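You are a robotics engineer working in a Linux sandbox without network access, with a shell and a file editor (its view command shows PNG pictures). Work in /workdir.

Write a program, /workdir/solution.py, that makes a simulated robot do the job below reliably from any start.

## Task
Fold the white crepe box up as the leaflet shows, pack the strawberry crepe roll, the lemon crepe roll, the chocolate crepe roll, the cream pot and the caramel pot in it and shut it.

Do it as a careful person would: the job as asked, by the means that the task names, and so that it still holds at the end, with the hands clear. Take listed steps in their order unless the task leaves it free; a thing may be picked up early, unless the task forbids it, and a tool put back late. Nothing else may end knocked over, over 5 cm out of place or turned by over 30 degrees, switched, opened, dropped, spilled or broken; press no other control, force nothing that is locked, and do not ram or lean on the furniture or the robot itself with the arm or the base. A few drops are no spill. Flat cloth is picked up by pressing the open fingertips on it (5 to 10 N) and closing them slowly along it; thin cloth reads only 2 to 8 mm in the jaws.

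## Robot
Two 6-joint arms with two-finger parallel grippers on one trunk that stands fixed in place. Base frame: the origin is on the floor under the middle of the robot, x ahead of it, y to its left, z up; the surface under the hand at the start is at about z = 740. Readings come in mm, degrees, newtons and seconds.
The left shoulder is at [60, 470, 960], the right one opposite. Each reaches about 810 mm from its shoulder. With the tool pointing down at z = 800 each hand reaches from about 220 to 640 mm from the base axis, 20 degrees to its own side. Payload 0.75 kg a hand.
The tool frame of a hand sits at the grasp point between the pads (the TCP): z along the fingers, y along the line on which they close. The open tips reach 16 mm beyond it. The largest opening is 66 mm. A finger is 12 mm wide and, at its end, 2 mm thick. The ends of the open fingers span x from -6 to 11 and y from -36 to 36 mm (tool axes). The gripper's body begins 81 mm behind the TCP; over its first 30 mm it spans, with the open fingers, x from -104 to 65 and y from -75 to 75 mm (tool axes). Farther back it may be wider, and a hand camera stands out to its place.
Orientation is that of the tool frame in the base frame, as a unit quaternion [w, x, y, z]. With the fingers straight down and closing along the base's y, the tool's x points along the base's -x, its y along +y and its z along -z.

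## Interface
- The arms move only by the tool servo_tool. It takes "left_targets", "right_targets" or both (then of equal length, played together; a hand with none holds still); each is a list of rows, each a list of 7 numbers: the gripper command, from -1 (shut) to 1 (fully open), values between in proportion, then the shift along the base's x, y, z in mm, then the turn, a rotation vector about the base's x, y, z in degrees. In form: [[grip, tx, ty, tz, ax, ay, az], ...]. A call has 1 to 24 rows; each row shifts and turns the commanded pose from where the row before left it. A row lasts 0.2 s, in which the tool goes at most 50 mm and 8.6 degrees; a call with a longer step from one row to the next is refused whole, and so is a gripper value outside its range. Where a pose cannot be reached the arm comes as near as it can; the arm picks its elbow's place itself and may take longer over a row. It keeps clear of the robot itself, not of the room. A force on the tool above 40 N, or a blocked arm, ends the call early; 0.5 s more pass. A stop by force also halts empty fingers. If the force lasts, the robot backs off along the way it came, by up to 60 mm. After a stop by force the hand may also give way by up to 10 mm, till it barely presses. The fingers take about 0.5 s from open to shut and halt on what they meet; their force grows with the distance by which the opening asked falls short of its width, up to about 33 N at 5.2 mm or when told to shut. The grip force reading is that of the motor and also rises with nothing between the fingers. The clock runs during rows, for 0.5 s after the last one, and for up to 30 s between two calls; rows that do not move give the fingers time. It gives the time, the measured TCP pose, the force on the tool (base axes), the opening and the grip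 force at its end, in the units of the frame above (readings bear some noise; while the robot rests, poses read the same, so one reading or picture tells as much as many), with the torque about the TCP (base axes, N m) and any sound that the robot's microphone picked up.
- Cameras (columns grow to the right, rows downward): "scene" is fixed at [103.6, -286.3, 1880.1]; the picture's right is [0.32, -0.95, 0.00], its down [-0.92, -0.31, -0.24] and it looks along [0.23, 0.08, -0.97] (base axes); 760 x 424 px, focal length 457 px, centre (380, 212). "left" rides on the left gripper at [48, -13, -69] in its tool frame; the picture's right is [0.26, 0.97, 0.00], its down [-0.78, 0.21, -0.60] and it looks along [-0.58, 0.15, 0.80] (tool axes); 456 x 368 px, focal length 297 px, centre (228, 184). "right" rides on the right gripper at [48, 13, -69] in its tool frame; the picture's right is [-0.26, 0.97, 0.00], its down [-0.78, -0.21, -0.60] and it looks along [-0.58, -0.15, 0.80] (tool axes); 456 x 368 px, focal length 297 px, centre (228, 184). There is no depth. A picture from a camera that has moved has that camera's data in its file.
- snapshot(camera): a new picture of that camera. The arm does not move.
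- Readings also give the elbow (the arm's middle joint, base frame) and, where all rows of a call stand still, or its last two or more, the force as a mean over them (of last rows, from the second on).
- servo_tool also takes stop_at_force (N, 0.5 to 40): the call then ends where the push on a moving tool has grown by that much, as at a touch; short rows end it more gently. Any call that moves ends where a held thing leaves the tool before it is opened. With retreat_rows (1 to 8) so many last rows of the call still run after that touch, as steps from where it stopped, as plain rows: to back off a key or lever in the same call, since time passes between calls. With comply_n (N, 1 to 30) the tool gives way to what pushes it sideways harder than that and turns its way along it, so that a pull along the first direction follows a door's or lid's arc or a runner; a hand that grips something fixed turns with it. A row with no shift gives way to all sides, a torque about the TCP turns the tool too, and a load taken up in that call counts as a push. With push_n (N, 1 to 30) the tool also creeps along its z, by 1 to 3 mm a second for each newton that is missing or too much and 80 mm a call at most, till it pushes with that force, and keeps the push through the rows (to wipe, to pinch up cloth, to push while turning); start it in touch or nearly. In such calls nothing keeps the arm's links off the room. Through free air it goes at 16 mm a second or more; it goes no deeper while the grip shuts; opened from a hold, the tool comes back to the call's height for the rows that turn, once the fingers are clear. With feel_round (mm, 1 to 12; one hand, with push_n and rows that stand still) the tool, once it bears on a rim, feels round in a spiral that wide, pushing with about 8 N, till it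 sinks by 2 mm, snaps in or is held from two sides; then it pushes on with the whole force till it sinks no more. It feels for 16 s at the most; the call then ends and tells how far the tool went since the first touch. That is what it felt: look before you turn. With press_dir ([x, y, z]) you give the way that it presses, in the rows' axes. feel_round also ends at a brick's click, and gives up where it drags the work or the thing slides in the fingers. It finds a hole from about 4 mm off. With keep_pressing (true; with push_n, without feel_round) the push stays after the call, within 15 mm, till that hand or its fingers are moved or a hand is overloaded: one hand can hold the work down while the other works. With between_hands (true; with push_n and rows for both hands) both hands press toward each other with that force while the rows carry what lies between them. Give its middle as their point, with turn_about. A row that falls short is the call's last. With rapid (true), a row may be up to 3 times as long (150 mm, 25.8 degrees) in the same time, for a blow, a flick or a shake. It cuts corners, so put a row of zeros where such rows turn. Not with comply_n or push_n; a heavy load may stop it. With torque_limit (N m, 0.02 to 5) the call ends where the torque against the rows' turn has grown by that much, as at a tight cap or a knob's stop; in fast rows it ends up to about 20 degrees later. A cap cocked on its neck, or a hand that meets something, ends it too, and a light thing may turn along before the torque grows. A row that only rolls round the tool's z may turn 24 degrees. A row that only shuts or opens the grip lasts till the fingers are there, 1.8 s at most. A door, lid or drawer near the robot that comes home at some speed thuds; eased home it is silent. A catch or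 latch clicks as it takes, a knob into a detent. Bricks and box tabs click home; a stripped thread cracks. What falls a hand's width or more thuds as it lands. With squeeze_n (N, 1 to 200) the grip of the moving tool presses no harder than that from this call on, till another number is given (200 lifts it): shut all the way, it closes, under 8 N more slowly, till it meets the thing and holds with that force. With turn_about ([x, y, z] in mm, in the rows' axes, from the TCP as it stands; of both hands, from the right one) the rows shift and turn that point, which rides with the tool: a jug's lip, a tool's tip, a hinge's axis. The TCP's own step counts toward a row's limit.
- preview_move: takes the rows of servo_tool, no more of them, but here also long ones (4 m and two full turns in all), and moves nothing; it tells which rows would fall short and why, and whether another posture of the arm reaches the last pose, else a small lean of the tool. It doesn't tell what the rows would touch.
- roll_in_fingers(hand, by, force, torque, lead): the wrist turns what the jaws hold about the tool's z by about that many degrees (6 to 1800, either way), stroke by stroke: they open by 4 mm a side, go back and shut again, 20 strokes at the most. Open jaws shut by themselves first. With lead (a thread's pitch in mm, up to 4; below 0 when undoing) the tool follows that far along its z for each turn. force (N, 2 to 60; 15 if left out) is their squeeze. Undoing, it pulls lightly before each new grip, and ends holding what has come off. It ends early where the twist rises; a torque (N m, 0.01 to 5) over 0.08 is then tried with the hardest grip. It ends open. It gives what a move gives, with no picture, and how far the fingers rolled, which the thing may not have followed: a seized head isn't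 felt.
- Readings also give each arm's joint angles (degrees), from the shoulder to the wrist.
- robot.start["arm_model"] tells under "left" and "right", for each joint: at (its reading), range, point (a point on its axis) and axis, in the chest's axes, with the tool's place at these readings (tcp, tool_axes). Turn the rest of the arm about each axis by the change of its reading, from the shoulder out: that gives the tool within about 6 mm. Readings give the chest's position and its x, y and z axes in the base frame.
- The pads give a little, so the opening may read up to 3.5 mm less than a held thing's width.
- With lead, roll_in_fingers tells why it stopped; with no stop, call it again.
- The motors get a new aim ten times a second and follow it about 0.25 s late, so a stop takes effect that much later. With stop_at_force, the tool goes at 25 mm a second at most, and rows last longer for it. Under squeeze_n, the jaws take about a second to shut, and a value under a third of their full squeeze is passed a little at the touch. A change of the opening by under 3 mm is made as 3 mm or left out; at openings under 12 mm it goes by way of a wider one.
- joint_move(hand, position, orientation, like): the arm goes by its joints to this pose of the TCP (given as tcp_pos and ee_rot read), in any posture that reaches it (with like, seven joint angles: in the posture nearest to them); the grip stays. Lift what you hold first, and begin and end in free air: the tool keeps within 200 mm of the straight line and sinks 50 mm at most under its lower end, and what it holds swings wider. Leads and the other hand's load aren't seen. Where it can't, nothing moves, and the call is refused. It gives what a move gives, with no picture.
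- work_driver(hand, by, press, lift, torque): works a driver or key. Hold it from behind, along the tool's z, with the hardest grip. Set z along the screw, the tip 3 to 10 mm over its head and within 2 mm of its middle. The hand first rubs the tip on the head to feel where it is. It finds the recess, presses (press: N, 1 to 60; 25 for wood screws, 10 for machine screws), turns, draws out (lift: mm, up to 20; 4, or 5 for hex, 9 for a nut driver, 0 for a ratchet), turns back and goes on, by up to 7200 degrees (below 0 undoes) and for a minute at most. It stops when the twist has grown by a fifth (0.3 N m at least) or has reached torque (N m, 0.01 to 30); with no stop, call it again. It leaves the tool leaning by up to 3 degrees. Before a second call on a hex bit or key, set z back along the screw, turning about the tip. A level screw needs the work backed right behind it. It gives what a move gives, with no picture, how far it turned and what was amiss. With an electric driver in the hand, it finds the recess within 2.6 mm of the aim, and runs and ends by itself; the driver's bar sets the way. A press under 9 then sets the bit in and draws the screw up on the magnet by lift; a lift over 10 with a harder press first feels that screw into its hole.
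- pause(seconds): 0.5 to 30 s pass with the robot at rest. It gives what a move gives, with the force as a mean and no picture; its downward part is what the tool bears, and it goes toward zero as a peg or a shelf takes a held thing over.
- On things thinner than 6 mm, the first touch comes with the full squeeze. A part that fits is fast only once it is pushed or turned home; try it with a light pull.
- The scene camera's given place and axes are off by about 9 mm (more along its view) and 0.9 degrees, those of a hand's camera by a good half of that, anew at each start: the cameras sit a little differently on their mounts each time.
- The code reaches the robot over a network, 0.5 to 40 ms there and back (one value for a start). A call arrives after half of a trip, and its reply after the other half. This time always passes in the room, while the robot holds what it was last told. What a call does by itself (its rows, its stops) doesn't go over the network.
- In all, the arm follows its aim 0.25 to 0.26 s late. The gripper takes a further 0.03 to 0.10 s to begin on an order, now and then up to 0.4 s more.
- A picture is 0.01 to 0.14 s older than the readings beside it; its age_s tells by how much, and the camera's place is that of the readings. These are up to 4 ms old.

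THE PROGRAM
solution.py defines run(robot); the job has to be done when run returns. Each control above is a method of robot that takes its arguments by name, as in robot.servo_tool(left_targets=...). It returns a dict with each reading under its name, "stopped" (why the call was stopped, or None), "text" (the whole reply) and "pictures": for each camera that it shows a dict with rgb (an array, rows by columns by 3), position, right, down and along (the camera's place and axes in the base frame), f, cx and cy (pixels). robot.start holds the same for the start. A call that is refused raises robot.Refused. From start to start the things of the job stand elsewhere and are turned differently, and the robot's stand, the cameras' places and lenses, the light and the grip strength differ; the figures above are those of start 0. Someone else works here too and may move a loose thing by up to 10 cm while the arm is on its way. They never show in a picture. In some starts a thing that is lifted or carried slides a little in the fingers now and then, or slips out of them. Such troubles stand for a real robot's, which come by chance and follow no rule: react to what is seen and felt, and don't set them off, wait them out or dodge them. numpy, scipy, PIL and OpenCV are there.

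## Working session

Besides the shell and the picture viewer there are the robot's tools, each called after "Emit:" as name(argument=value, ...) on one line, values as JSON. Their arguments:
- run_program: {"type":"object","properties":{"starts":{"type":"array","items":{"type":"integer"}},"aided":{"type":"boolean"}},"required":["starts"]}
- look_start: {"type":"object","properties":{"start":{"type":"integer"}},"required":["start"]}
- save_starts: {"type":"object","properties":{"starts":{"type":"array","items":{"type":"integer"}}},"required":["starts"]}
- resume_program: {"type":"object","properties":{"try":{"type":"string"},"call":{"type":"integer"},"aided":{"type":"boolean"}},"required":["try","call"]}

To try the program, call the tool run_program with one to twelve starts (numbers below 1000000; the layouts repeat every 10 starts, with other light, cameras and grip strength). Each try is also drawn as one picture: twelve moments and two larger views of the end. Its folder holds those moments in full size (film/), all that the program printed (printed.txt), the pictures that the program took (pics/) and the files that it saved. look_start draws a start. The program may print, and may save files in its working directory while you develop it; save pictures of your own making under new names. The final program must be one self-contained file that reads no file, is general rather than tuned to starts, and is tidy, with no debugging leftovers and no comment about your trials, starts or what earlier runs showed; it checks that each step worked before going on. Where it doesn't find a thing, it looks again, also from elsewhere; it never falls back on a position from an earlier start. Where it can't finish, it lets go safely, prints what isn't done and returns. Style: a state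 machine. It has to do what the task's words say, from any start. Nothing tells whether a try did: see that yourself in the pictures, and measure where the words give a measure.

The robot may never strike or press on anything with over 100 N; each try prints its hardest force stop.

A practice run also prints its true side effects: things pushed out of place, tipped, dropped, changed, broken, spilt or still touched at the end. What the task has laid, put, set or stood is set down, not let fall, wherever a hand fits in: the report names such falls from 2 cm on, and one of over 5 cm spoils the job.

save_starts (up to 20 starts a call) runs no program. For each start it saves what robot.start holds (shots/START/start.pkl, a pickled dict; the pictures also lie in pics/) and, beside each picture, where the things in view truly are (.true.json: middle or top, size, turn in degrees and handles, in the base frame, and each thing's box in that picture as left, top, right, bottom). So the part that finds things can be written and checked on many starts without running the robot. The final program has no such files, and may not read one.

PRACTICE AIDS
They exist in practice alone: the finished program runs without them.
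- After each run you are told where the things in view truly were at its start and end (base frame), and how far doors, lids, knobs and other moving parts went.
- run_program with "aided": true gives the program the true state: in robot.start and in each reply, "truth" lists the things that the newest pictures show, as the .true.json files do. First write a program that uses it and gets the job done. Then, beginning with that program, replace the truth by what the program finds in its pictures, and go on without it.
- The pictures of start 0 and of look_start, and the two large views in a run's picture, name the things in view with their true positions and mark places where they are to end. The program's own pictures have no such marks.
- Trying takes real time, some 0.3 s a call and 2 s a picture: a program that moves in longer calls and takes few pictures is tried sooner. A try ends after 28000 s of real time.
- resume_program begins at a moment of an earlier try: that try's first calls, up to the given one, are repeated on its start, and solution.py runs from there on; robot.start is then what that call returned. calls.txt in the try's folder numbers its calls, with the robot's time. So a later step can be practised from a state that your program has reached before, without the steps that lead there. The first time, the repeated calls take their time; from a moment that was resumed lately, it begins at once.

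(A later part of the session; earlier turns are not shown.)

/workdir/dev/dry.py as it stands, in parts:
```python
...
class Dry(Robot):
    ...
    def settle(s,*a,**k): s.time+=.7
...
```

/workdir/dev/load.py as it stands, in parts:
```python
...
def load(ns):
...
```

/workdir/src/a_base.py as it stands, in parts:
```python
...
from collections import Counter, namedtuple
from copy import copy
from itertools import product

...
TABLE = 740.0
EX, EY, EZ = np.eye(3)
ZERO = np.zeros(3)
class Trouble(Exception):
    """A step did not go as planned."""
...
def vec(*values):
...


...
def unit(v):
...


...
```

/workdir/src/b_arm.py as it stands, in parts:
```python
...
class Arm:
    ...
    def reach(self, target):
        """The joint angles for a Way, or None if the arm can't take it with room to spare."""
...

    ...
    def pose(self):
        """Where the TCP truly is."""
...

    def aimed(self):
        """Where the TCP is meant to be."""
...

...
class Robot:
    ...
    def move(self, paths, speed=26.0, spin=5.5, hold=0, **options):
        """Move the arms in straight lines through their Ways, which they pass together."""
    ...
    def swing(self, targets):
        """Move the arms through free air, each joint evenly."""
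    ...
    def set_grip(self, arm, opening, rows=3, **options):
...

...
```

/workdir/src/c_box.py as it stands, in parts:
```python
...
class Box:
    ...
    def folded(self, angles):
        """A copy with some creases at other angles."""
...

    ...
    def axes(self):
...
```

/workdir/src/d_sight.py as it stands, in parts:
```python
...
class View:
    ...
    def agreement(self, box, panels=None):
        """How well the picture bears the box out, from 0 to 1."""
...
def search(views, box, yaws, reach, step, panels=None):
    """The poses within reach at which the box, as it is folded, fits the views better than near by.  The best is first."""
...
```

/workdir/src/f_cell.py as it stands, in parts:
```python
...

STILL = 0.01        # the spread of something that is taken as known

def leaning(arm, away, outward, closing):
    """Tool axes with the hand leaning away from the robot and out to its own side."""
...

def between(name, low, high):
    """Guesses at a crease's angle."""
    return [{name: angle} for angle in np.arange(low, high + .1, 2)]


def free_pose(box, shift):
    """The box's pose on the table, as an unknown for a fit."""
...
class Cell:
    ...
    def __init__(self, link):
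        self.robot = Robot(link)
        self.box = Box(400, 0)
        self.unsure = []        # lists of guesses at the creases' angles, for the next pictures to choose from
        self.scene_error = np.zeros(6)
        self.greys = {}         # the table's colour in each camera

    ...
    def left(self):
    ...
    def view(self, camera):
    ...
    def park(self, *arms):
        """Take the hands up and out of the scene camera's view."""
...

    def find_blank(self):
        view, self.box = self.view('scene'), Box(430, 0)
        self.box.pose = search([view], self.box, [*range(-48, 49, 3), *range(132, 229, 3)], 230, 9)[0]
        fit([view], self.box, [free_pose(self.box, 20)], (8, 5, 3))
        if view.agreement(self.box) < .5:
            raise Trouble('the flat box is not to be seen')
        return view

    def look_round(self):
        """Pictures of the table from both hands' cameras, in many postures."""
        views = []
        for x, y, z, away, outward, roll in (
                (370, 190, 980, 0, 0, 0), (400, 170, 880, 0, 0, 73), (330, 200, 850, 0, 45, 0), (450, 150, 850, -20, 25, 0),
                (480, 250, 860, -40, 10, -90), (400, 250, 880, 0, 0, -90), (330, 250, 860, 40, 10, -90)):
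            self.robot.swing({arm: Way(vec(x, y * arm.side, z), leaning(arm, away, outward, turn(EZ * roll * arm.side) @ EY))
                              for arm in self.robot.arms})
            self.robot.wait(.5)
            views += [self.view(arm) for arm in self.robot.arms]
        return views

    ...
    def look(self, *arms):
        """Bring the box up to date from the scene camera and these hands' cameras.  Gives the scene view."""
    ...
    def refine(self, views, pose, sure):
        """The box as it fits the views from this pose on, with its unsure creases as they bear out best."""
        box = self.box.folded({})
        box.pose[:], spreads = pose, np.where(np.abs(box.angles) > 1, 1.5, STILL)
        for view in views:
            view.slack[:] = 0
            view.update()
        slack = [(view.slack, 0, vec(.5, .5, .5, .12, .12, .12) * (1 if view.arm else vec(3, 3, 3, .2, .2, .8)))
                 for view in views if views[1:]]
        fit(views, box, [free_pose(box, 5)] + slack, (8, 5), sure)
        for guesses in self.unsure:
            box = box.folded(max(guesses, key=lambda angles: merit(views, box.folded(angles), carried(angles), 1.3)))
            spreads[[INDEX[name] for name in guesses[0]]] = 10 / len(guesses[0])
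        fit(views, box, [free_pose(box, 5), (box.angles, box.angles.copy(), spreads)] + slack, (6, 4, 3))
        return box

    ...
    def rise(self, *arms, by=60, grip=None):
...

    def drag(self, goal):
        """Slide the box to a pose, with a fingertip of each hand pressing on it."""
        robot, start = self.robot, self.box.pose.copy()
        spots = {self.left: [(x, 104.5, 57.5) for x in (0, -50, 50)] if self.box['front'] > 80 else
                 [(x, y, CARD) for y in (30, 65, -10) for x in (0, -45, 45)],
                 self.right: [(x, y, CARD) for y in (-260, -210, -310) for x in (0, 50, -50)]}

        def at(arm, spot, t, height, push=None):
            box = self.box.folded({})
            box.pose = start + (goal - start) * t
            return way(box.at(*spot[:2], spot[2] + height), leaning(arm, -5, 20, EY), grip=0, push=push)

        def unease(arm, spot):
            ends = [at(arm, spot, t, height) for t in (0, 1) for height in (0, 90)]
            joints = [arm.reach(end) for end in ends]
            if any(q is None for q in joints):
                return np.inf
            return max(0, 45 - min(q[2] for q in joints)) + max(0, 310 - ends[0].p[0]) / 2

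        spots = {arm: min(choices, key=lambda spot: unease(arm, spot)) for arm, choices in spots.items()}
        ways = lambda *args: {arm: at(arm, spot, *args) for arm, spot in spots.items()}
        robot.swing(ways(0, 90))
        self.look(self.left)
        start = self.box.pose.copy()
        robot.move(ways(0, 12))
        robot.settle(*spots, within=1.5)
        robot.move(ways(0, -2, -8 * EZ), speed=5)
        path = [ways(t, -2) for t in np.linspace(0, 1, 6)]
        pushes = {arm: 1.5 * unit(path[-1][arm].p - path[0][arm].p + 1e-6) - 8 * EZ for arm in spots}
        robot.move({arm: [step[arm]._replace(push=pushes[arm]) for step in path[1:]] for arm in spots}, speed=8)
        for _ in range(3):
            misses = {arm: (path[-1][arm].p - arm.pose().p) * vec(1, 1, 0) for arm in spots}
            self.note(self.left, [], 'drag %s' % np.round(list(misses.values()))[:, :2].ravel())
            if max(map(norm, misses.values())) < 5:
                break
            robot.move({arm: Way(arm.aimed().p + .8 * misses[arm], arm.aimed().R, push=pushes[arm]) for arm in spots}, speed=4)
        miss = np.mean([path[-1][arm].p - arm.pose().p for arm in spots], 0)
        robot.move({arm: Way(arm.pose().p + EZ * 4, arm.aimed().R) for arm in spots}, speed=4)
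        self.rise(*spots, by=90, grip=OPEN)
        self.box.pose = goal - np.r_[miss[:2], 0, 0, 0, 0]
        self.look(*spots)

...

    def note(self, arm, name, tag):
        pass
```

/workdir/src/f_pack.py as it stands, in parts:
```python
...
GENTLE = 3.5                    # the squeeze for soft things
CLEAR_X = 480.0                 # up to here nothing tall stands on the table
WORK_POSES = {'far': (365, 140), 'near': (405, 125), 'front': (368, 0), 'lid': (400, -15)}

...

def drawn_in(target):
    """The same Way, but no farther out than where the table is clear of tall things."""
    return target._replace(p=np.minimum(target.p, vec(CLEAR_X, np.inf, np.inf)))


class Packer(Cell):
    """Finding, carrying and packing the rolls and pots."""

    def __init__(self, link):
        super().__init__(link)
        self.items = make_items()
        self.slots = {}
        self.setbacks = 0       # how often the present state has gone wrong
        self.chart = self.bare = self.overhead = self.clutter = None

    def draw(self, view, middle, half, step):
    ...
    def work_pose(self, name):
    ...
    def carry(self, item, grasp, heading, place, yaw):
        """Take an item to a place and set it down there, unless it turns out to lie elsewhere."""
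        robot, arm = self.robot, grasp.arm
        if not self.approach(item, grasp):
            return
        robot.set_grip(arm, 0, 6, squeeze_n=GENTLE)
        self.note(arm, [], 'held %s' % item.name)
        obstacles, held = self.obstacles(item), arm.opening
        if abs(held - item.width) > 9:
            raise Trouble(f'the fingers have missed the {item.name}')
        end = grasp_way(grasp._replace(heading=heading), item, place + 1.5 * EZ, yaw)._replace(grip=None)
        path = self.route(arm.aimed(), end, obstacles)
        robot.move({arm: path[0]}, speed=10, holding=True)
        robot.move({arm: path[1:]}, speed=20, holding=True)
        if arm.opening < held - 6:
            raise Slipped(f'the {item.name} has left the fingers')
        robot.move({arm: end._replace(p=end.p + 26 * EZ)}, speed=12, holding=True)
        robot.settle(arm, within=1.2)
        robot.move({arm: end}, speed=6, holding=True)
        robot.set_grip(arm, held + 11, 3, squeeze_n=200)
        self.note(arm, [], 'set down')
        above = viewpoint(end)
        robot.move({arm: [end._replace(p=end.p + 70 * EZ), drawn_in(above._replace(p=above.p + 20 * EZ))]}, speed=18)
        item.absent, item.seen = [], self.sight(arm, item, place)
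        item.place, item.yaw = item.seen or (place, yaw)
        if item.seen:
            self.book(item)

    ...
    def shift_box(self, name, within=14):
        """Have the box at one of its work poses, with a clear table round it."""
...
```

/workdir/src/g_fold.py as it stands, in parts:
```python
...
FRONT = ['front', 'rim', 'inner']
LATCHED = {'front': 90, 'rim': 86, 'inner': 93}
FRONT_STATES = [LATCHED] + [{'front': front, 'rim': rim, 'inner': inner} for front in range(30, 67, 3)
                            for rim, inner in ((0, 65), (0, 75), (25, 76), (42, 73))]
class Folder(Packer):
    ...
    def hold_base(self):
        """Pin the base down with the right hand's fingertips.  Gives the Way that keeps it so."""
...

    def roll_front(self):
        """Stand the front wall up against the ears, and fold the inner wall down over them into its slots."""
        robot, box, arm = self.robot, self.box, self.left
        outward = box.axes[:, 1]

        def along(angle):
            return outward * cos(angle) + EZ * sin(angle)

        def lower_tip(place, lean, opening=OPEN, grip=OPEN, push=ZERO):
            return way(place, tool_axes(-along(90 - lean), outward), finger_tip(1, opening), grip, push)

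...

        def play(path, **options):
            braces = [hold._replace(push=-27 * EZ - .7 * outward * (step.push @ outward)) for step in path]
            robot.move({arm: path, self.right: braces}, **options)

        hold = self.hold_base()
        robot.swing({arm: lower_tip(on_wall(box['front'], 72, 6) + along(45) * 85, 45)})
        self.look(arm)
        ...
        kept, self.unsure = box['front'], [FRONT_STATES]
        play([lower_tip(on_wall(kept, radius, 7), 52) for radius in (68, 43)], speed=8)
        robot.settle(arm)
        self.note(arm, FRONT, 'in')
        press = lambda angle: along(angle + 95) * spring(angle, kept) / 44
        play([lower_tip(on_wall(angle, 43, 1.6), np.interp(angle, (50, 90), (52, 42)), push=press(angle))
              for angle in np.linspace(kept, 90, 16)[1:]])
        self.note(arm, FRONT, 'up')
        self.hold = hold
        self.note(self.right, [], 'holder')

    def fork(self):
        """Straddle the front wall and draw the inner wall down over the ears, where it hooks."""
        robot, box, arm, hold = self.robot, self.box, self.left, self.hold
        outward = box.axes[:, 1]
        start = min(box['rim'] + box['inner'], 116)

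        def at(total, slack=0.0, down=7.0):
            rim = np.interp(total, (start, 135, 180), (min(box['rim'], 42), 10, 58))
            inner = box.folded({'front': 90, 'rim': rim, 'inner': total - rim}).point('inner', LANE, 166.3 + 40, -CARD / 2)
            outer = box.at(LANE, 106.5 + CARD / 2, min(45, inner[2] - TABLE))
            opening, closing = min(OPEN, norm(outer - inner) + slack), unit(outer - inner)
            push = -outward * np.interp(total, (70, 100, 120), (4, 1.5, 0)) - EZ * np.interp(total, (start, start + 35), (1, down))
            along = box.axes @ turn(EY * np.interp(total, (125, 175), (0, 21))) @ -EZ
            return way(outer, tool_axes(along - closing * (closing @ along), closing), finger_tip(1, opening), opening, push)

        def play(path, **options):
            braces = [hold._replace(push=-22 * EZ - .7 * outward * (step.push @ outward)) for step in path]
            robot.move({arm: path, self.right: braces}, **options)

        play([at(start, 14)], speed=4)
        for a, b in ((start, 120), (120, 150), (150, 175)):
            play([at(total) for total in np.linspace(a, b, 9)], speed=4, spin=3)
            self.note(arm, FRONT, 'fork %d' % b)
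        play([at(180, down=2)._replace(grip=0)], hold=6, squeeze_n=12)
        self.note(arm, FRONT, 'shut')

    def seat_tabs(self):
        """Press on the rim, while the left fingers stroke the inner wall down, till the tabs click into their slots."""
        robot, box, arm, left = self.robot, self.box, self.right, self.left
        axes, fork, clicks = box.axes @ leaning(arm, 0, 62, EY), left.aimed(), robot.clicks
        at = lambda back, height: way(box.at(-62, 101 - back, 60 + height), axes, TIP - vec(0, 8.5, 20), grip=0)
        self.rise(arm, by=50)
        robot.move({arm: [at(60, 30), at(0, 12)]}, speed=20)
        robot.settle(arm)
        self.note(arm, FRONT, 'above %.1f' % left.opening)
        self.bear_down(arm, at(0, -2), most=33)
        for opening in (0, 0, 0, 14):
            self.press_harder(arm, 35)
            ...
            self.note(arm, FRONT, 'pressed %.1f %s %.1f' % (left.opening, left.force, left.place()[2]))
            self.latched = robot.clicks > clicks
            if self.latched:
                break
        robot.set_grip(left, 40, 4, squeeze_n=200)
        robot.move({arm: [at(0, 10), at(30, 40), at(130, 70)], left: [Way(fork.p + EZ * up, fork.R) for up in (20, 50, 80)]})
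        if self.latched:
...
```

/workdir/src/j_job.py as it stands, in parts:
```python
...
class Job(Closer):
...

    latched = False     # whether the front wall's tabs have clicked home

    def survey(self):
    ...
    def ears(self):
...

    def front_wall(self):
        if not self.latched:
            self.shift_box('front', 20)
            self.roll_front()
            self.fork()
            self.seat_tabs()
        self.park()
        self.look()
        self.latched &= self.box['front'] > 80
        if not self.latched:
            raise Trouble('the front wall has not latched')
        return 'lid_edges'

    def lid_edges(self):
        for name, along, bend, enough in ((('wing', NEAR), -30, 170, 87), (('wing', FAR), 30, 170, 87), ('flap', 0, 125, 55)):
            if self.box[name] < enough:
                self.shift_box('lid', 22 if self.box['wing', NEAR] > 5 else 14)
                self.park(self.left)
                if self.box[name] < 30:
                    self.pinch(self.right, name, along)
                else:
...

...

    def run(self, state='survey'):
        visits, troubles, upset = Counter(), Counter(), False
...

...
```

```bash
cd /workdir; sed -n 1,32p runs/107_start4/log.txt | cut -c1-190; echo; grep -n -B6 -A3 "TROUBLE" runs/105_start9/log.txt | sed -n 11,22p | cut -c1-220;  grep -n -B6 -A3 "TROUBLE" runs/105_start4/log.txt | sed -n 1,10p | cut -c1-220
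```

```text
== front_wall call 355 t 506 cpu 0
[364 t517] look s0.97 l0.94 box [374.7   8.   -0.6] [372.0, 12.0, 741.0] 180.0  inner=76/76 sN=81/84 feN=83/82 beN=87/85 sF=85/85 feF=84/84 beF=85/84 wF=0/1
[368] under l at [424.6 152.6 765.7] err [3.5 5.  1.7] F [-5.5  3.8  2.5] ex [ 3.9 -6.  -7.8] op 65.8 front=0.5 rim=-0.0 inner=75.7
[369] lifted l at [418.7 100.8 825.2] err [-2.  -4.5  6.7] F [-5.6  6.9  7.5] ex [ 3.  -6.2 -7.9] op 65.5 front=81.3 rim=0.6 inner=75.7
[372 t528] look s0.96 l0.85 box [374.6   9.6  -0.5] [372.0, 11.0, 741.0] 180.0  front=40/38 inner=75/76 sN=80/82 feN=83/82 beN=87/85 sF=85/84 feF=85/84 beF=85/84 wF=0/1
[374] in l at [420.5 132.9 789.8] err [-0.3 -0.1  0.2] F [ 1.2 -2.   3.2] ex [-2.5  2.  -4.3] op 65.8 front=37.6 rim=0.6 inner=75.7
[375] up l at [418.   90.9 805.4] err [-2.4 -1.8 -1.3] F [-9.4 12.5  4.8] ex [-2.3 -3.3 -3.7] op 66.0 front=90.8 rim=0.6 inner=75.7
[375] holder r at [415.6 -16.2 742.2] err [-0.  -0.4  0.1] F [-2.4 -5.3 24. ] ex [  1.1   5.8 -24.4] op 0.0
[377] fork 120 l at [418.1  96.3 779.7] err [-2.3 -2.  -3. ] F [-9.1  8.5  6.9] ex [-2.5  3.4 -2. ] op 37.2 front=90.1 rim=8.6 inner=115.2
[378] fork 150 l at [418.2 100.  776. ] err [-2.3 -4.3  9.1] F [-12.1  10.1  20.9] ex [  1.1   0.1 -15.6] op 28.9 front=89.9 rim=16.8 inner=119.7
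[379] fork 175 l at [418.8 104.6 773.1] err [-1.8 -6.7 14. ] F [-11.5   8.6  18.3] ex [ -0.4   1.8 -13.8] op 19.0 front=90.0 rim=31.7 inner=123.0
[380] shut l at [418.5 105.7 771.6] err [-2.1 -7.1 13.3] F [ 5.8 -5.6  8.1] ex [  1.8  -0.2 -16. ] op 16.4 front=90.4 rim=37.3 inner=124.1
[384] above 11.4 r at [314.1 133.2 809.5] err [ 0.3  0.4 -0.6] F [-4.2 -8.3  4.1] ex [ 0.3  1.  -2.4] op 0.0 front=90.5 rim=49.4 inner=122.8
!! 388 ['heard: click, click']
[388] pressed 8.8 [-4.   2.5 12.2] 765.2 r at [312.6 131.8 793.7] err [ 1.7  5.  14. ] F [ 1.7  3.4 35. ] ex [  2.6   6.2 -38.4] op 0.0 front=89.7 rim=86.7 inner=93.8
[392 t570] look s0.96 box [373.8   6.9  -1.4] [373.0, 9.0, 741.0] 179.0  front=91/90 rim=86/86 inner=93/94 sN=87/89 feN=89/82 beN=87/85 sF=89/89 feF=89/90 beF=85/83 wF=0/1
== lid_edges call 392 t 570 cpu 1
[393 t570] look s0.97 box [374.1   7.2  -1.5] [373.0, 9.0, 741.0] 179.0  front=91/90 rim=86/86 inner=93/94 sN=87/89 feN=88/82 beN=87/85 sF=89/89 feF=89/90 beF=85/83 wF=0/1
[393] find lemon by scene 0.97 [ 1. -6.]  [693. 336. 750.]
[396 t575] look s0.96 l0.94 box [374.2   6.2  -1.5] [373.0, 9.0, 741.0] 179.0  front=91/90 rim=86/86 inner=93/94 sN=87/89 feN=88/82 beN=88/85 sF=89/89 feF=89/90 beF=85/83
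[400] drag [-3. -3.  2. -2.] l at [402.7  92.9 796.9] err [2.7 3.4 1.4] F [-8.  10.  14.2] ex [  5.5  -7.9 -18. ] op 0.0
[405 t583] look s0.95 l0.92 r0.93 box [404.8 -12.5  -1. ] [403.0, -10.0, 741.0] 179.0  front=91/90 rim=86/85 inner=93/94 sN=88/89 feN=88/82 beN=87/85 sF=89/89 feF=89/90 beF=85/83
VARIANT True (5, 12, 16, 8)
[409 t590] look s0.95 r0.89 box [404.7 -12.1  -1. ] [403.0, -10.0, 741.0] 179.0  front=91/90 rim=86/85 inner=93/94 sN=88/89 feN=88/82 beN=87/85 sF=89/89 feF=89/90 beF=85/83
[417] landed 742.0 739.0 r at [ 279.7 -299.6  740.5] err [ 0.1  0.3 -0.4] F [-7.3 -3.4 37.3] ex [ -2.1  -2.1 -10.3] op 53.6 wN=0.6
[418] squeezed 742.1 739.6 r at [ 282.8 -299.6  740.9] err [-0.3  0.4  0.2] F [-6.4 -2.3 33.7] ex [  2.5  -0.4 -24.2] op 46.8 wN=0.9
[420] squeezed 742.2 739.1 r at [ 282.3 -299.8  740.6] err [-0.5  0.2  0.4] F [-9.5 -5.4 31. ] ex [  2.6   0.  -22.6] op 45.0 wN=1.3
[421] rolled r at [ 289.  -299.7  758.8] err [-0.7  0.4  0.8] F [-7.6 -3.1 26.4] ex [  3.9   0.6 -21.8] op 41.6 wN=52.3
!! 423 ['stopped in row 2 (right hand): the held thing left the tool; the commanded pose is now the measured one']
[428 t613] look s0.94 r0.92 box [407.2 -10.8   0. ] [405.0, -8.0, 741.0] -180.0  front=91/90 rim=87/85 inner=94/94 sN=88/89 feN=88/82 beN=87/85 wN=18/22 sF=89/89 feF=89/90 beF=85/83
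== lid_edges call 428 t 613 cpu 4
VARIANT False (5, 16, 16, 5)

--
38-[92] left (array([-4.,  0.,  0.]), -2.0) l at [305.5 442.3 872.7] err [0.1 2.3 0.2] F [ 6.3 -0.6 -2.3] ex [-4.6 -0.9  7.5] op 65.7
39-[94 t131] look s1.00 box [377.5  83.2 -27.6] [373.0, 83.0, 741.0] 152.0  
40-== far_side call 94 t 131 cpu 17
41-[95 t131] look s1.00 box [377.5  83.2 -27.6] [373.0, 83.0, 741.0] 152.0  
42-[98 t136] look s0.80 l0.88 box [377.9  82.8 -27.7] [373.0, 83.0, 741.0] 152.0  
43-!! 101 ['stopped in row 3 (right hand): the force on the tool passed its limit at 40 N (the readings are from after the stop); the commanded pose is now the measured one']
44:TROUBLE 101 play < move < drag < shift_box < raise_wall < far_side
45-[101 t140]  box [377.9  82.8 -27.7] [375.0, 88.0, 742.0] 153.0  
46-far_side: the move was stopped: stopped in row 3 (right hand): the force on the tool passed its limit at 40 N (the readings are from after the stop); the commanded pose is now the measured one
47-[109 t151] look s0.99 box [380.1  86.3 -26.8] [375.0, 86.0, 742.0] 153.0  
--
76-VARIANT True (5, 12, 16, 8)
77-[182 t258] look s0.96 l0.95 box [408.8 130.3   0.2] [406.0, 132.0, 741.0] -180.0  sF=84/85 feF=-0/-1
78-[188] landed 743.3 739.3 l at [281.6 200.6 741.3] err [ 2.  -1.3  1. ] F [-7.7  9.2 28.7] ex [  0.   -0.5 -17.9] op 65.5 sN=0.1
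79-[189] squeezed 743.3 740.0 l at [285.  200.7 741.6] err [ 1.9 -1.2  0.1] F [-6.4  4.  25.3] ex [  2.4  -1.2 -26.7] op 58.5 sN=0.7
80-[191] squeezed 743.4 739.1 l at [284.4 200.6 741.2] err [-0.7 -1.3  0.2] F [-7.7  7.  29.2] ex [  2.4   0.8 -24. ] op 56.2 sN=0.1
81-!! 192 ['stopped in row 7 (left hand): the force on the tool passed its limit at 40 N (the readings are from after the stop); the commanded pose is now the measured one']
82:TROUBLE 192 play < move < pinch < raise_wall < near_side
83-[192 t273]  box [408.8 130.3   0.2] [413.0, 129.0, 742.0] -180.0  sN=0/14 sF=84/85 feF=-0/-1
84-near_side: the move was stopped: stopped in row 7 (left hand): the force on the tool passed its limit at 40 N (the readings are from after the stop); the commanded pose is now the measured one
85-[200 t284] look s0.97 box [419.5 125.5  -0.2] [417.0, 128.0, 742.0] 180.0  sN=16/14 sF=84/85
```

```bash
cd /workdir; sed -n 48,58p runs/105_start9/log.txt | cut -c1-200; sed -n 99,103p runs/105_start9/calls.txt; grep -h "\] drag" runs/105_*/log.txt | awk '{for(i=1;i<=NF;i++) if($i=="F"){s=""; for(k=i+1;$k!="ex";k++) s=s" "$k; gsub(/[\[\]]/,"",s); n=split(s,a," "); printf "%d ",a[3]}}' | fold -w 200; python3 - <<'E'
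import sys; sys.path.insert(0,'/workdir/dev')
from harness import *
n,T,j=pickle.load(open('runs/105_start9/st_94.pkl','rb')); a=j.right
for spot in [(x,y,CARD) for y in (-260,-210,-310) for x in (0,50,-50)]:
    for t in (0,1):
        b=j.box.folded({}); b.pose=j.box.pose+(j.work_pose('far')-j.box.pose)*t
        w=way(b.at(*spot),leaning(a,-5,20,EY)); q=a.reach(w); print(spot[:2],t,w.p,q,end=' | ')
    print()
E
```

```text
== far_side call 109 t 151 cpu 19
[110 t151] look s0.99 box [380.1  86.3 -26.7] [375.0, 86.0, 742.0] 153.0  
[113 t156] look s0.99 l0.88 box [380.4  86.  -26.8] [375.0, 86.0, 742.0] 153.0  
[118] drag [-3. -4.  3. -5.] l at [368.7 174.2 744.3] err [3.7 4.2 3.1] F [ 7.2 -3.9  2.7] ex [-4.7  2.9 -2.6] op 0.0
[119] drag [-3. -4.  3. -5.] l at [368.4 174.3 744.4] err [6.1 7.7 3.2] F [5.6 1.  2.6] ex [-3.7 -0.4 -5.9] op 0.0
[120] drag [-2. -3.  3. -4.] l at [367.  173.2 744.4] err [ 7.2 10.1  3.2] F [2.9 3.8 5. ] ex [ -0.9  -4.8 -10.3] op 0.0
[125 t168] look s0.99 l0.89 r0.88 box [370.6 143.6  -3.3] [366.0, 143.0, 742.0] 177.0  
[127 t172] look s0.99 box [370.6 143.4  -3.3] [366.0, 143.0, 742.0] 177.0  
[130 t176] look s0.99 l0.94 box [370.9 143.6  -3.3] [366.0, 143.0, 742.0] 177.0  
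[135] drag [-7. -7.  8. -3.] l at [372.2 177.1 743.9] err [7.2 7.1 2.7] F [5.9 2.9 9.2] ex [  0.5  -7.8 -14.5] op 0.0
[136] drag [-6. -5.  3. -4.] l at [371.5 174.5 744.4] err [12.1 10.2  3.2] F [7.7 4.1 7.2] ex [ -3.6  -6.6 -12.6] op 0.0
99 137.7 s servo_tool
100 139.2 s servo_tool
101 140.3 s servo_tool
102 141.7 s servo_tool
103 143.2 s servo_tool
5 5 15 11 2 4 14 6 5 5 7 3 3 2 8 20 13 4 4 6 6 -4 2 10 10 9 -4 1 2 1 15 4 4 3 12 3 4 19 19 8 3 19 17 3 4 1 2 4 4 4 6 7 7 4 5 18 21 6 2 2 16 4 5 -1 3 -1 9 9 3 9 6 19 0 2 7 6 0 7 6 8 16 17 12 11 2 0 10 
2 6 6 4 4 5 0 18 13 2 13 18 4 3 0 10 5 14 12 8 3 9 11 12 3 7 5 14 2 17 11 5 6 8 14 12 4 6 6 5 14 3 10 1 9 2 10 12 4 3 5 16 9 11 15 10 0 3 6 7 6 19 3 12 16 14 6 2 6 6 6 6 1 1 20 19 6 15 9 5 -1 4 8 6 6 
5 5 5 2 2 5 9 7 8 21 6 5 16 5 6 7 7 7 7 6 6 6 (0, -260) 0 [ 258.3 -152.7  758.4] None | (0, -260) 1 [ 366.2 -125.5  758.4] [ 43.6  32.9 108.4  28.1  23.8  18.4] | 
(50, -260) 0 [ 302.6 -175.9  758.4] [ 45.   24.2 127.4  45.1  15.    1.7] | (50, -260) 1 [ 416.2 -125.5  758.4] [39.1 37.5 98.5 25.4 29.8 17.7] | 
(-50, -260) 0 [ 214.  -129.6  758.4] None | (-50, -260) 1 [ 316.2 -125.5  758.4] [ 49.1  29.  116.8  31.   18.3  20. ] | 
(0, -210) 0 [ 281.4 -108.4  758.4] [ 55.1  28.1 118.7  28.1  15.8  28.2] | (0, -210) 1 [366.2 -75.5 758.4] [48.4 37.3 99.  21.3 27.  29.9] | 
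(50, -210) 0 [ 325.7 -131.6  758.4] [ 47.3  29.2 116.4  31.7  19.   17.7] | (50, -210) 1 [416.2 -75.5 758.4] [43.9 42.1 89.  20.3 33.  27.4] | 
(-50, -210) 0 [237.1 -85.2 758.4] [ 63.1  27.8 119.4  20.2  13.6  43.4] | (-50, -210) 1 [316.2 -75.5 758.4] [ 53.7  33.4 107.2  21.6  21.7  34. ] | 
(0, -310) 0 [ 235.1 -197.   758.4] None | (0, -310) 1 [ 366.2 -175.5  758.4] [ 38.   29.2 116.4  35.7  21.9   5.2] | 
(50, -310) 0 [ 279.4 -220.2  758.4] [ 41.8  19.7 137.7  64.7  12.7 -21.5] | (50, -310) 1 [ 416.2 -175.5  758.4] [ 33.7  33.8 106.4  30.7  27.8   7. ] | 
(-50, -310) 0 [ 190.8 -173.9  758.4] None | (-50, -310) 1 [ 316.2 -175.5  758.4] [ 43.4  25.2 125.2  42.6  16.4   2.7] | 
```

```bash
cd /workdir; python3 - <<'E'
p='src/f_cell.py'; s=open(p).read()
s=s.replace("box.pose[:], spreads = pose, np.where(np.abs(box.angles) > 1, 1.5, STILL)","box.pose[:], spreads = pose, np.where((np.abs(box.angles) > 1) & (len(views) > 1), 1, STILL)")
a=s.index('    def find_blank('); b=s.index('    def look_round(')
s=s[:a]+'''    def find_blank(self):
        """Find the flat blank in the scene camera's view; after a setback the hands' cameras help.  Gives that view."""
        scene, self.box = self.view('scene'), Box(430, 0)
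        views = [scene] + (self.look_round() if self.setbacks else [])
        self.box.pose = search(views, self.box, [*range(-48, 49, 3), *range(132, 229, 3)], 230, 9)[0]
        self.box.pose = search([scene], self.box, self.box.pose[5] + np.arange(-4, 5, 2), 60, 4)[0]
        fit([scene], self.box, [free_pose(self.box, 20)], (8, 5, 3))
        if scene.agreement(self.box) < .5:
            raise Trouble('the flat box is not to be seen')
        return scene

'''+s[b:]
s=s.replace("        self.greys = {} ","        self.setbacks = 0       # how often the present state has gone wrong\n        self.load = None        # the arm that carries an item, and its TCP's height at the table\n        self.greys = {} ")
a=s.index('    def drag('); b=s.index('    def note(')
s=s[:a]+'''    def drag(self, goal):
        """Slide the box to a pose, with a fingertip of each hand pressing on it."""
        robot, start = self.robot, self.box.pose.copy()
        choices = {self.left: product((0, -50, 50), (104.5,), (57.5,), (-5, 12)) if self.box['front'] > 80 else
                   product((0, -45, 45), (30, 65, -10), (CARD,), (-5, 12)),
                   self.right: product((0, 50, -50), (-260, -210, -310), (CARD,), (-5, 12))}

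        def at(arm, spot, t, height, push=None):
            box, (x, y, z, away) = self.box.folded({}), spot
            box.pose = start + (goal - start) * t
            return way(box.at(x, y, z + height), leaning(arm, away, 20, EY), grip=0, push=push)

        def unease(arm, spot):
            ends = [at(arm, spot, t, height) for t in (0, 1) for height in (0, 90)]
            joints = [arm.reach(end) for end in ends]
            if any(q is None for q in joints):
                return np.inf
            least = np.min(joints[::2], 0)
            return max(0, 45 - least[2]) + max(0, 28 - least[4]) + max(0, 310 - ends[0].p[0]) / 2

        spots = {arm: min(choices[arm], key=lambda spot: unease(arm, spot)) for arm in robot.arms}
        robot.swing({arm: at(arm, spots[arm], 0, 90) for arm in spots})
        self.look(self.left)
        start = self.box.pose.copy()
        robot.move({arm: at(arm, spots[arm], 0, 12) for arm in spots})
        robot.settle(*spots, within=1.5)
        robot.move({arm: at(arm, spots[arm], 0, -3, -8 * EZ) for arm in spots}, speed=5)
        paths, pushes = {}, {}
        for arm, spot in spots.items():
            height = arm.pose().p[2] - at(arm, spot, 0, 0).p[2] - 1
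            pushes[arm] = 1.5 * unit(at(arm, spot, 1, 0).p - at(arm, spot, 0, 0).p + 1e-6) - 10 * EZ
            paths[arm] = [at(arm, spot, t, height, pushes[arm]) for t in np.linspace(.2, 1, 5)]
        robot.move(paths, speed=8)
        for _ in range(3):
            misses = {arm: (paths[arm][-1].p - arm.pose().p) * vec(1, 1, 0) for arm in spots}
            self.note(self.right, [], 'drag %s' % np.round(list(misses.values()))[:, :2].ravel())
            if max(map(norm, misses.values())) < 5:
                break
            robot.move({arm: Way(arm.aimed().p + .8 * misses[arm], arm.aimed().R, push=pushes[arm]) for arm in spots}, speed=4)
        miss = np.mean([paths[arm][-1].p - arm.pose().p for arm in spots], 0)
        robot.move({arm: Way(arm.pose().p + EZ * 4, arm.aimed().R) for arm in spots}, speed=4)
        self.rise(*spots, by=90, grip=OPEN)
        self.box.pose = goal - np.r_[miss[:2], 0, 0, 0, 0]
        self.look(*spots)

    def let_go(self):
        """Set down what is carried, open the hands and draw them back from wherever they are."""
        if self.load:
            (arm, height), self.load = self.load, None
            p, R = arm.pose()[:2]
            with suppress(Trouble):
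                self.robot.move({arm: Way(vec(*p[:2], height + 2), R)}, speed=5, stop_at_force=12)
        for arm in self.robot.arms:
            p, R = arm.pose()[:2]
            try:
                self.robot.move({arm: Way(p + EZ, R, min(OPEN, arm.opening + 16))}, hold=3, squeeze_n=200)
                if p[2] < TABLE + 200:
                    self.robot.move({arm: Way(p - 60 * R[:, 2], R)}, speed=12)
                    self.robot.move({arm: drawn_in(Way(p - 60 * R[:, 2] + 70 * EZ, R))})
            except Trouble:
                self.robot.play({arm: [(arm.aim + vec(0, -12, 0, 0, 0, 0), arm.grip, ZERO)]})

'''+s[b:]
s=s.replace('''STILL = 0.01 ''','''CLEAR_X = 480.0     # up to here nothing tall stands on the table
STILL = 0.01 ''')
s=s.replace('''def between(''','''def drawn_in(target):
    """The same Way, but no farther out than where the table is clear of tall things."""
    return target._replace(p=np.minimum(target.p, vec(CLEAR_X, np.inf, np.inf)))


def between(''')
open(p,'w').write(s)
p='src/a_base.py'; s=open(p).read(); s=s.replace("from copy import copy","from contextlib import suppress\nfrom copy import copy"); open(p,'w').write(s)
p='src/f_pack.py'; s=open(p).read()
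a=s.index('def drawn_in('); b=s.index('class Packer')
s=s[:a]+s[b:]
s=s.replace("CLEAR_X = 480.0                 # up to here nothing tall stands on the table\n","").replace("        self.setbacks = 0       # how often the present state has gone wrong\n","")
s=s.replace('''        robot.move({arm: path[0]}, speed=10, holding=True)
''','''        self.load = (arm, arm.aimed().p[2])
        robot.move({arm: path[0]}, speed=10, holding=True)
''').replace('''        robot.set_grip(arm, held + 11, 3, squeeze_n=200)
''','''        robot.set_grip(arm, held + 11, 3, squeeze_n=200)
        self.load = None
''')
open(p,'w').write(s)
p='src/f_cell.py'; s=open(p).read()
s=s.replace('''            with suppress(Trouble):
                self.robot.move({arm: Way(vec(*p[:2], height + 2), R)}, speed=5, stop_at_force=12)''','''            if arm.opening > 15:
                with suppress(Trouble):
                    self.robot.move({arm: Way(vec(*p[:2], height + 2), R)}, speed=5, stop_at_force=12)''')
open(p,'w').write(s)

p='src/g_fold.py'; s=open(p).read()
s=s.replace('''FRONT_STATES = [LATCHED] + [''','''HOOKED = {'front': 90, 'rim': 72, 'inner': 107}
FRONT_STATES = [HOOKED] + [''')
s=s.replace('''    def roll_front(self):
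        """Stand the front wall up against the ears, and fold the inner wall down over them into its slots."""''','''    def with_brace(self, hold, force, path, **options):
        """Move the left hand, while the right one keeps the box from sliding with it."""
        outward = self.box.axes[:, 1]
        braces = [hold._replace(push=-force * EZ - .7 * outward * (step.push @ outward)) for step in path]
        self.robot.move({self.left: path, self.right: braces}, **options)

    def roll_front(self, hold):
        """Get a left fingertip under the front wall and stand the wall up against the ears."""''')
s=s.replace('''        def play(path, **options):
            braces = [hold._replace(push=-27 * EZ - .7 * outward * (step.push @ outward)) for step in path]
            robot.move({arm: path, self.right: braces}, **options)

        hold = self.hold_base()
''','''        play = partial(self.with_brace, hold, 27)
''').replace('''        self.hold = hold
        self.note(self.right, [], 'holder')
''','')
s=s.replace("def fork(self):","def fork(self, hold):").replace("robot, box, arm, hold = self.robot, self.box, self.left, self.hold","robot, box, arm = self.robot, self.box, self.left")
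a=s.index('''        def play(path, **options):
            braces = [hold._replace(push=-22'''); b=s.index("        play([at(180, down=2)._replace(grip=0)]")
s=s[:a]+'''        play, self.unsure = partial(self.with_brace, hold, 22), [FRONT_STATES]
        if box['front'] > 80:
            over = at(180, 28, 0)
            robot.swing({arm: over._replace(p=over.p + 80 * EZ)})
            play([over], speed=10)
        else:
            play([at(start, 14)], speed=4)
            for a, b in ((start, 120), (120, 150), (150, 175)):
                play([at(total) for total in np.linspace(a, b, 9)], speed=4, spin=3)
                self.note(arm, FRONT, 'fork %d' % b)
'''+s[b:]
s=s.replace("def seat_tabs(self):","def seat_tabs(self, clicks):").replace('''till the tabs click into their slots."""''','''till both tabs click into their slots."""''')
s=s.replace("axes, fork, clicks = box.axes @ leaning(arm, 0, 62, EY), left.aimed(), robot.clicks","axes, fork = box.axes @ leaning(arm, 0, 62, EY), left.aimed()")
s=s.replace('''            self.latched = robot.clicks > clicks
            if self.latched:
                break
''','''            if robot.clicks > clicks + 1:
                break
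''')
a=s.index("        if self.latched:\n            self.box = box.folded({**LATCHED")
s=s[:a]
open(p,'w').write(s)
p='src/a_base.py'; s=open(p).read(); s=s.replace("from itertools","from functools import partial\nfrom itertools"); open(p,'w').write(s)

p='src/j_job.py'; s=open(p).read()
a=s.index('    def front_wall('); b=s.index('    def lid_edges(')
s=s[:a]+'''    def front_wall(self):
        if self.box['front'] < 80:
            self.clicks = self.robot.clicks
        if self.robot.clicks == self.clicks:
            self.shift_box('front')
            hold = self.hold_base()
            if self.box['front'] < 80:
                self.roll_front(hold)
            self.fork(hold)
            self.seat_tabs(self.clicks)
        self.park()
        if self.robot.clicks > self.clicks:
            self.box = self.box.folded({(name, side): 89 for name in ('side', 'front ear') for side in (NEAR, FAR)})
            self.unsure = [[LATCHED] + FRONT_STATES[1:]]
        self.look()
        if self.robot.clicks == self.clicks or self.box['front'] < 80:
            raise Trouble('the front wall has not latched')
        return 'lid_edges'

'''+s[b:]
s=s.replace("    latched = False     # whether the front wall's tabs have clicked home\n","    clicks = 0          # the clicks that were heard before the front wall went up\n    interrupted = None  # the state to go back to after a recovery\n")
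a=s.index('    def run(')
s=s[:a]+'''    def recover(self):
        self.let_go()
        self.park()
        if self.interrupted != 'survey':
            try:
                self.look()
            except Trouble:
                self.robot.swing({arm: Way(vec(330, 170 * arm.side, 980), DOWN) for arm in self.robot.arms})
                self.look(*self.robot.arms)
        return self.interrupted

    def run(self, state='survey'):
        visits, troubles = Counter(), Counter()
        while state != 'done' and visits[state] < 40 and troubles[state] < 7:
            visits[state] += 1
            self.setbacks = troubles[state]
            try:
                state = self.step(state)
            except Trouble as trouble:
                print(f'{state}: {trouble}')
                troubles[state] += 1
                if state != 'recover':
                    state, self.interrupted = 'recover', state
        if state != 'done':
            with suppress(Trouble):
                self.let_go()
                self.park()
            print(f'Not done: stopped at {state}.')

    def step(self, state):
        return getattr(self, state)()
'''
open(p,'w').write(s)
E
cat dev/dry.py
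```

```text
import sys; sys.path.insert(0,'/workdir/dev')
from core import *
import core
class Dry(Robot):
    def __init__(s,link):
        s.mirrored=False; s.left,s.right=s.arms=Arm('left'),Arm('right'); s.clicks=0; s.time=0; s.gap=(999,0); s.q3=999; s.hook=None; s.watch=False
        for a in s.arms:
            a.read=a.aim=a.reach(Way(vec(250,600*a.side,1020),turn(34*a.side*EZ)@DOWN)); a.order=a.chain(a.aim)[:2]; a.rest=a.aimed()
    def play(s,steps,holding=False,**o):
        n=max(map(len,steps.values())); s.time+=n*.2+.5*(n//24+1)
        for i in range(n):
            for a,p in steps.items():
                q,g,push=p[min(i,len(p)-1)]
                if np.abs(q-a.aim).max()>40: print('  JUMP',a.name,(q-a.aim).round(),sys._getframe(2).f_code.co_name)
                a.read=a.aim=q; a.grip=g; a.opening=max(g,3) if not 40<g<49 else g+5; a.push=push; s.q3=min(s.q3,q[2])
            if s.watch and (i%3==0 or i==n-1) and norm(s.left.pose().p-s.right.pose().p)<300:
                s.gap=min(s.gap,(round(gap(s.left.solids(),s.right.solids())),sys._getframe(2).f_code.co_name))
    def wait(s,t): s.time+=t; s.clicks+=1
    def settle(s,*a,**k): s.time+=.7
core.Robot=Dry
LAST=[None]; _j=Arm.joints
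def _joints(s,p,R): LAST[0]=_j(s,p,R); return LAST[0]
Arm.joints=_joints
Cell.variant=None
Folder.variant=lambda s,low:(5,12,16,5)
Cell.look=lambda s,*a: None
def job(x,y,yaw,angles):
    j=Job(None); j.box=Box(x,y,yaw).folded(angles); return j
def trial(label,pose,angles,f,within=14,watch=True):
    bad=[]; x,y=WORK_POSES[pose]; info=''; q3=999
    for k,(dx,dy,yaw) in enumerate([(0,0,0)]+[(within*cos(a),within*sin(a),s*min(5,within/3)) for a in range(0,360,45) for s in (-1,1)]):
        j=job(x+dx,y+dy,yaw,angles); j.robot.watch=watch and k==0
        try: f(j)
        except Trouble as e: bad.append('(%d,%d,%d)'%(dx,dy,yaw)); why=str(e)+str(LAST[0] if LAST[0] is None else LAST[0].round())
        if k==0: info='t=%.0f gap %s q3 %.0f'%(j.robot.time,j.robot.gap,j.robot.q3)
    print(label,info,'FAIL '+' '.join(bad)+' '+why if bad else '')
S=lambda a,**k:{**{('side',s):a for s in(NEAR,FAR)},**k}
E=lambda a:{(n,s):a for n in('front ear','back ear') for s in(NEAR,FAR)}
UP={**S(88),**E(85),'front':90,'rim':81,'inner':98}
W={**UP,('wing',NEAR):92,('wing',FAR):92,'flap':66}
if __name__=='__main__':
    trial('sF pinch','far',{},lambda j:j.pinch(j.left,('side',FAR),-72))
    trial('sF pinch2','far',{('side',FAR):21},lambda j:j.pinch(j.left,('side',FAR),-72),22)
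    trial('sF crease','far',{('side',FAR):34},lambda j:j.crease(j.left,('side',FAR),-72,141,[20]),22)
    trial('sN pinch','near',{},lambda j:j.pinch(j.left,('side',NEAR),72))
    trial('sN crease','near',{('side',NEAR):34},lambda j:j.crease(j.left,('side',NEAR),72,142,[20]),22)
    trial('inner pinch','near',S(84),lambda j:j.pinch(j.left,'inner',-18))
    trial('inner crease','near',S(84,inner=30),lambda j:j.crease(j.left,'inner',-18,140,[2]),22)
    for sd in (NEAR,FAR): trial('ears %d'%sd,'front',S(78,inner=70),lambda j:j.fold_ears(sd))
    def front(j): j.roll_front(); j.fork(); j.seat_tabs(); j.park()
    trial('front','front',{**S(84,inner=70,front=36),**E(84)},front,20)
    for n,al in ((('wing',NEAR),-30),(('wing',FAR),30),('flap',0)):
        trial(f'{n} pinch','lid',UP,lambda j:j.pinch(j.right,n,al),22)
        trial(f'{n} hem','lid',{**UP,n:35},lambda j:j.hem(j.right,n,al,125 if n=='flap' else 170),22)
    trial('lift','lid',W,lambda j:(j.hold_rim(),j.lift_lid()),22)
    trial('shut','lid',{**W,'back':10,'lid':6},lambda j:(j.hold_rim(),j.push_lid(),j.tuck_flap(),j.park()),22)
    trial('reshut','lid',{**W,'back':45,'lid':45},lambda j:(j.hold_rim(),j.push_lid(),j.tuck_flap(),j.park()),22)
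```

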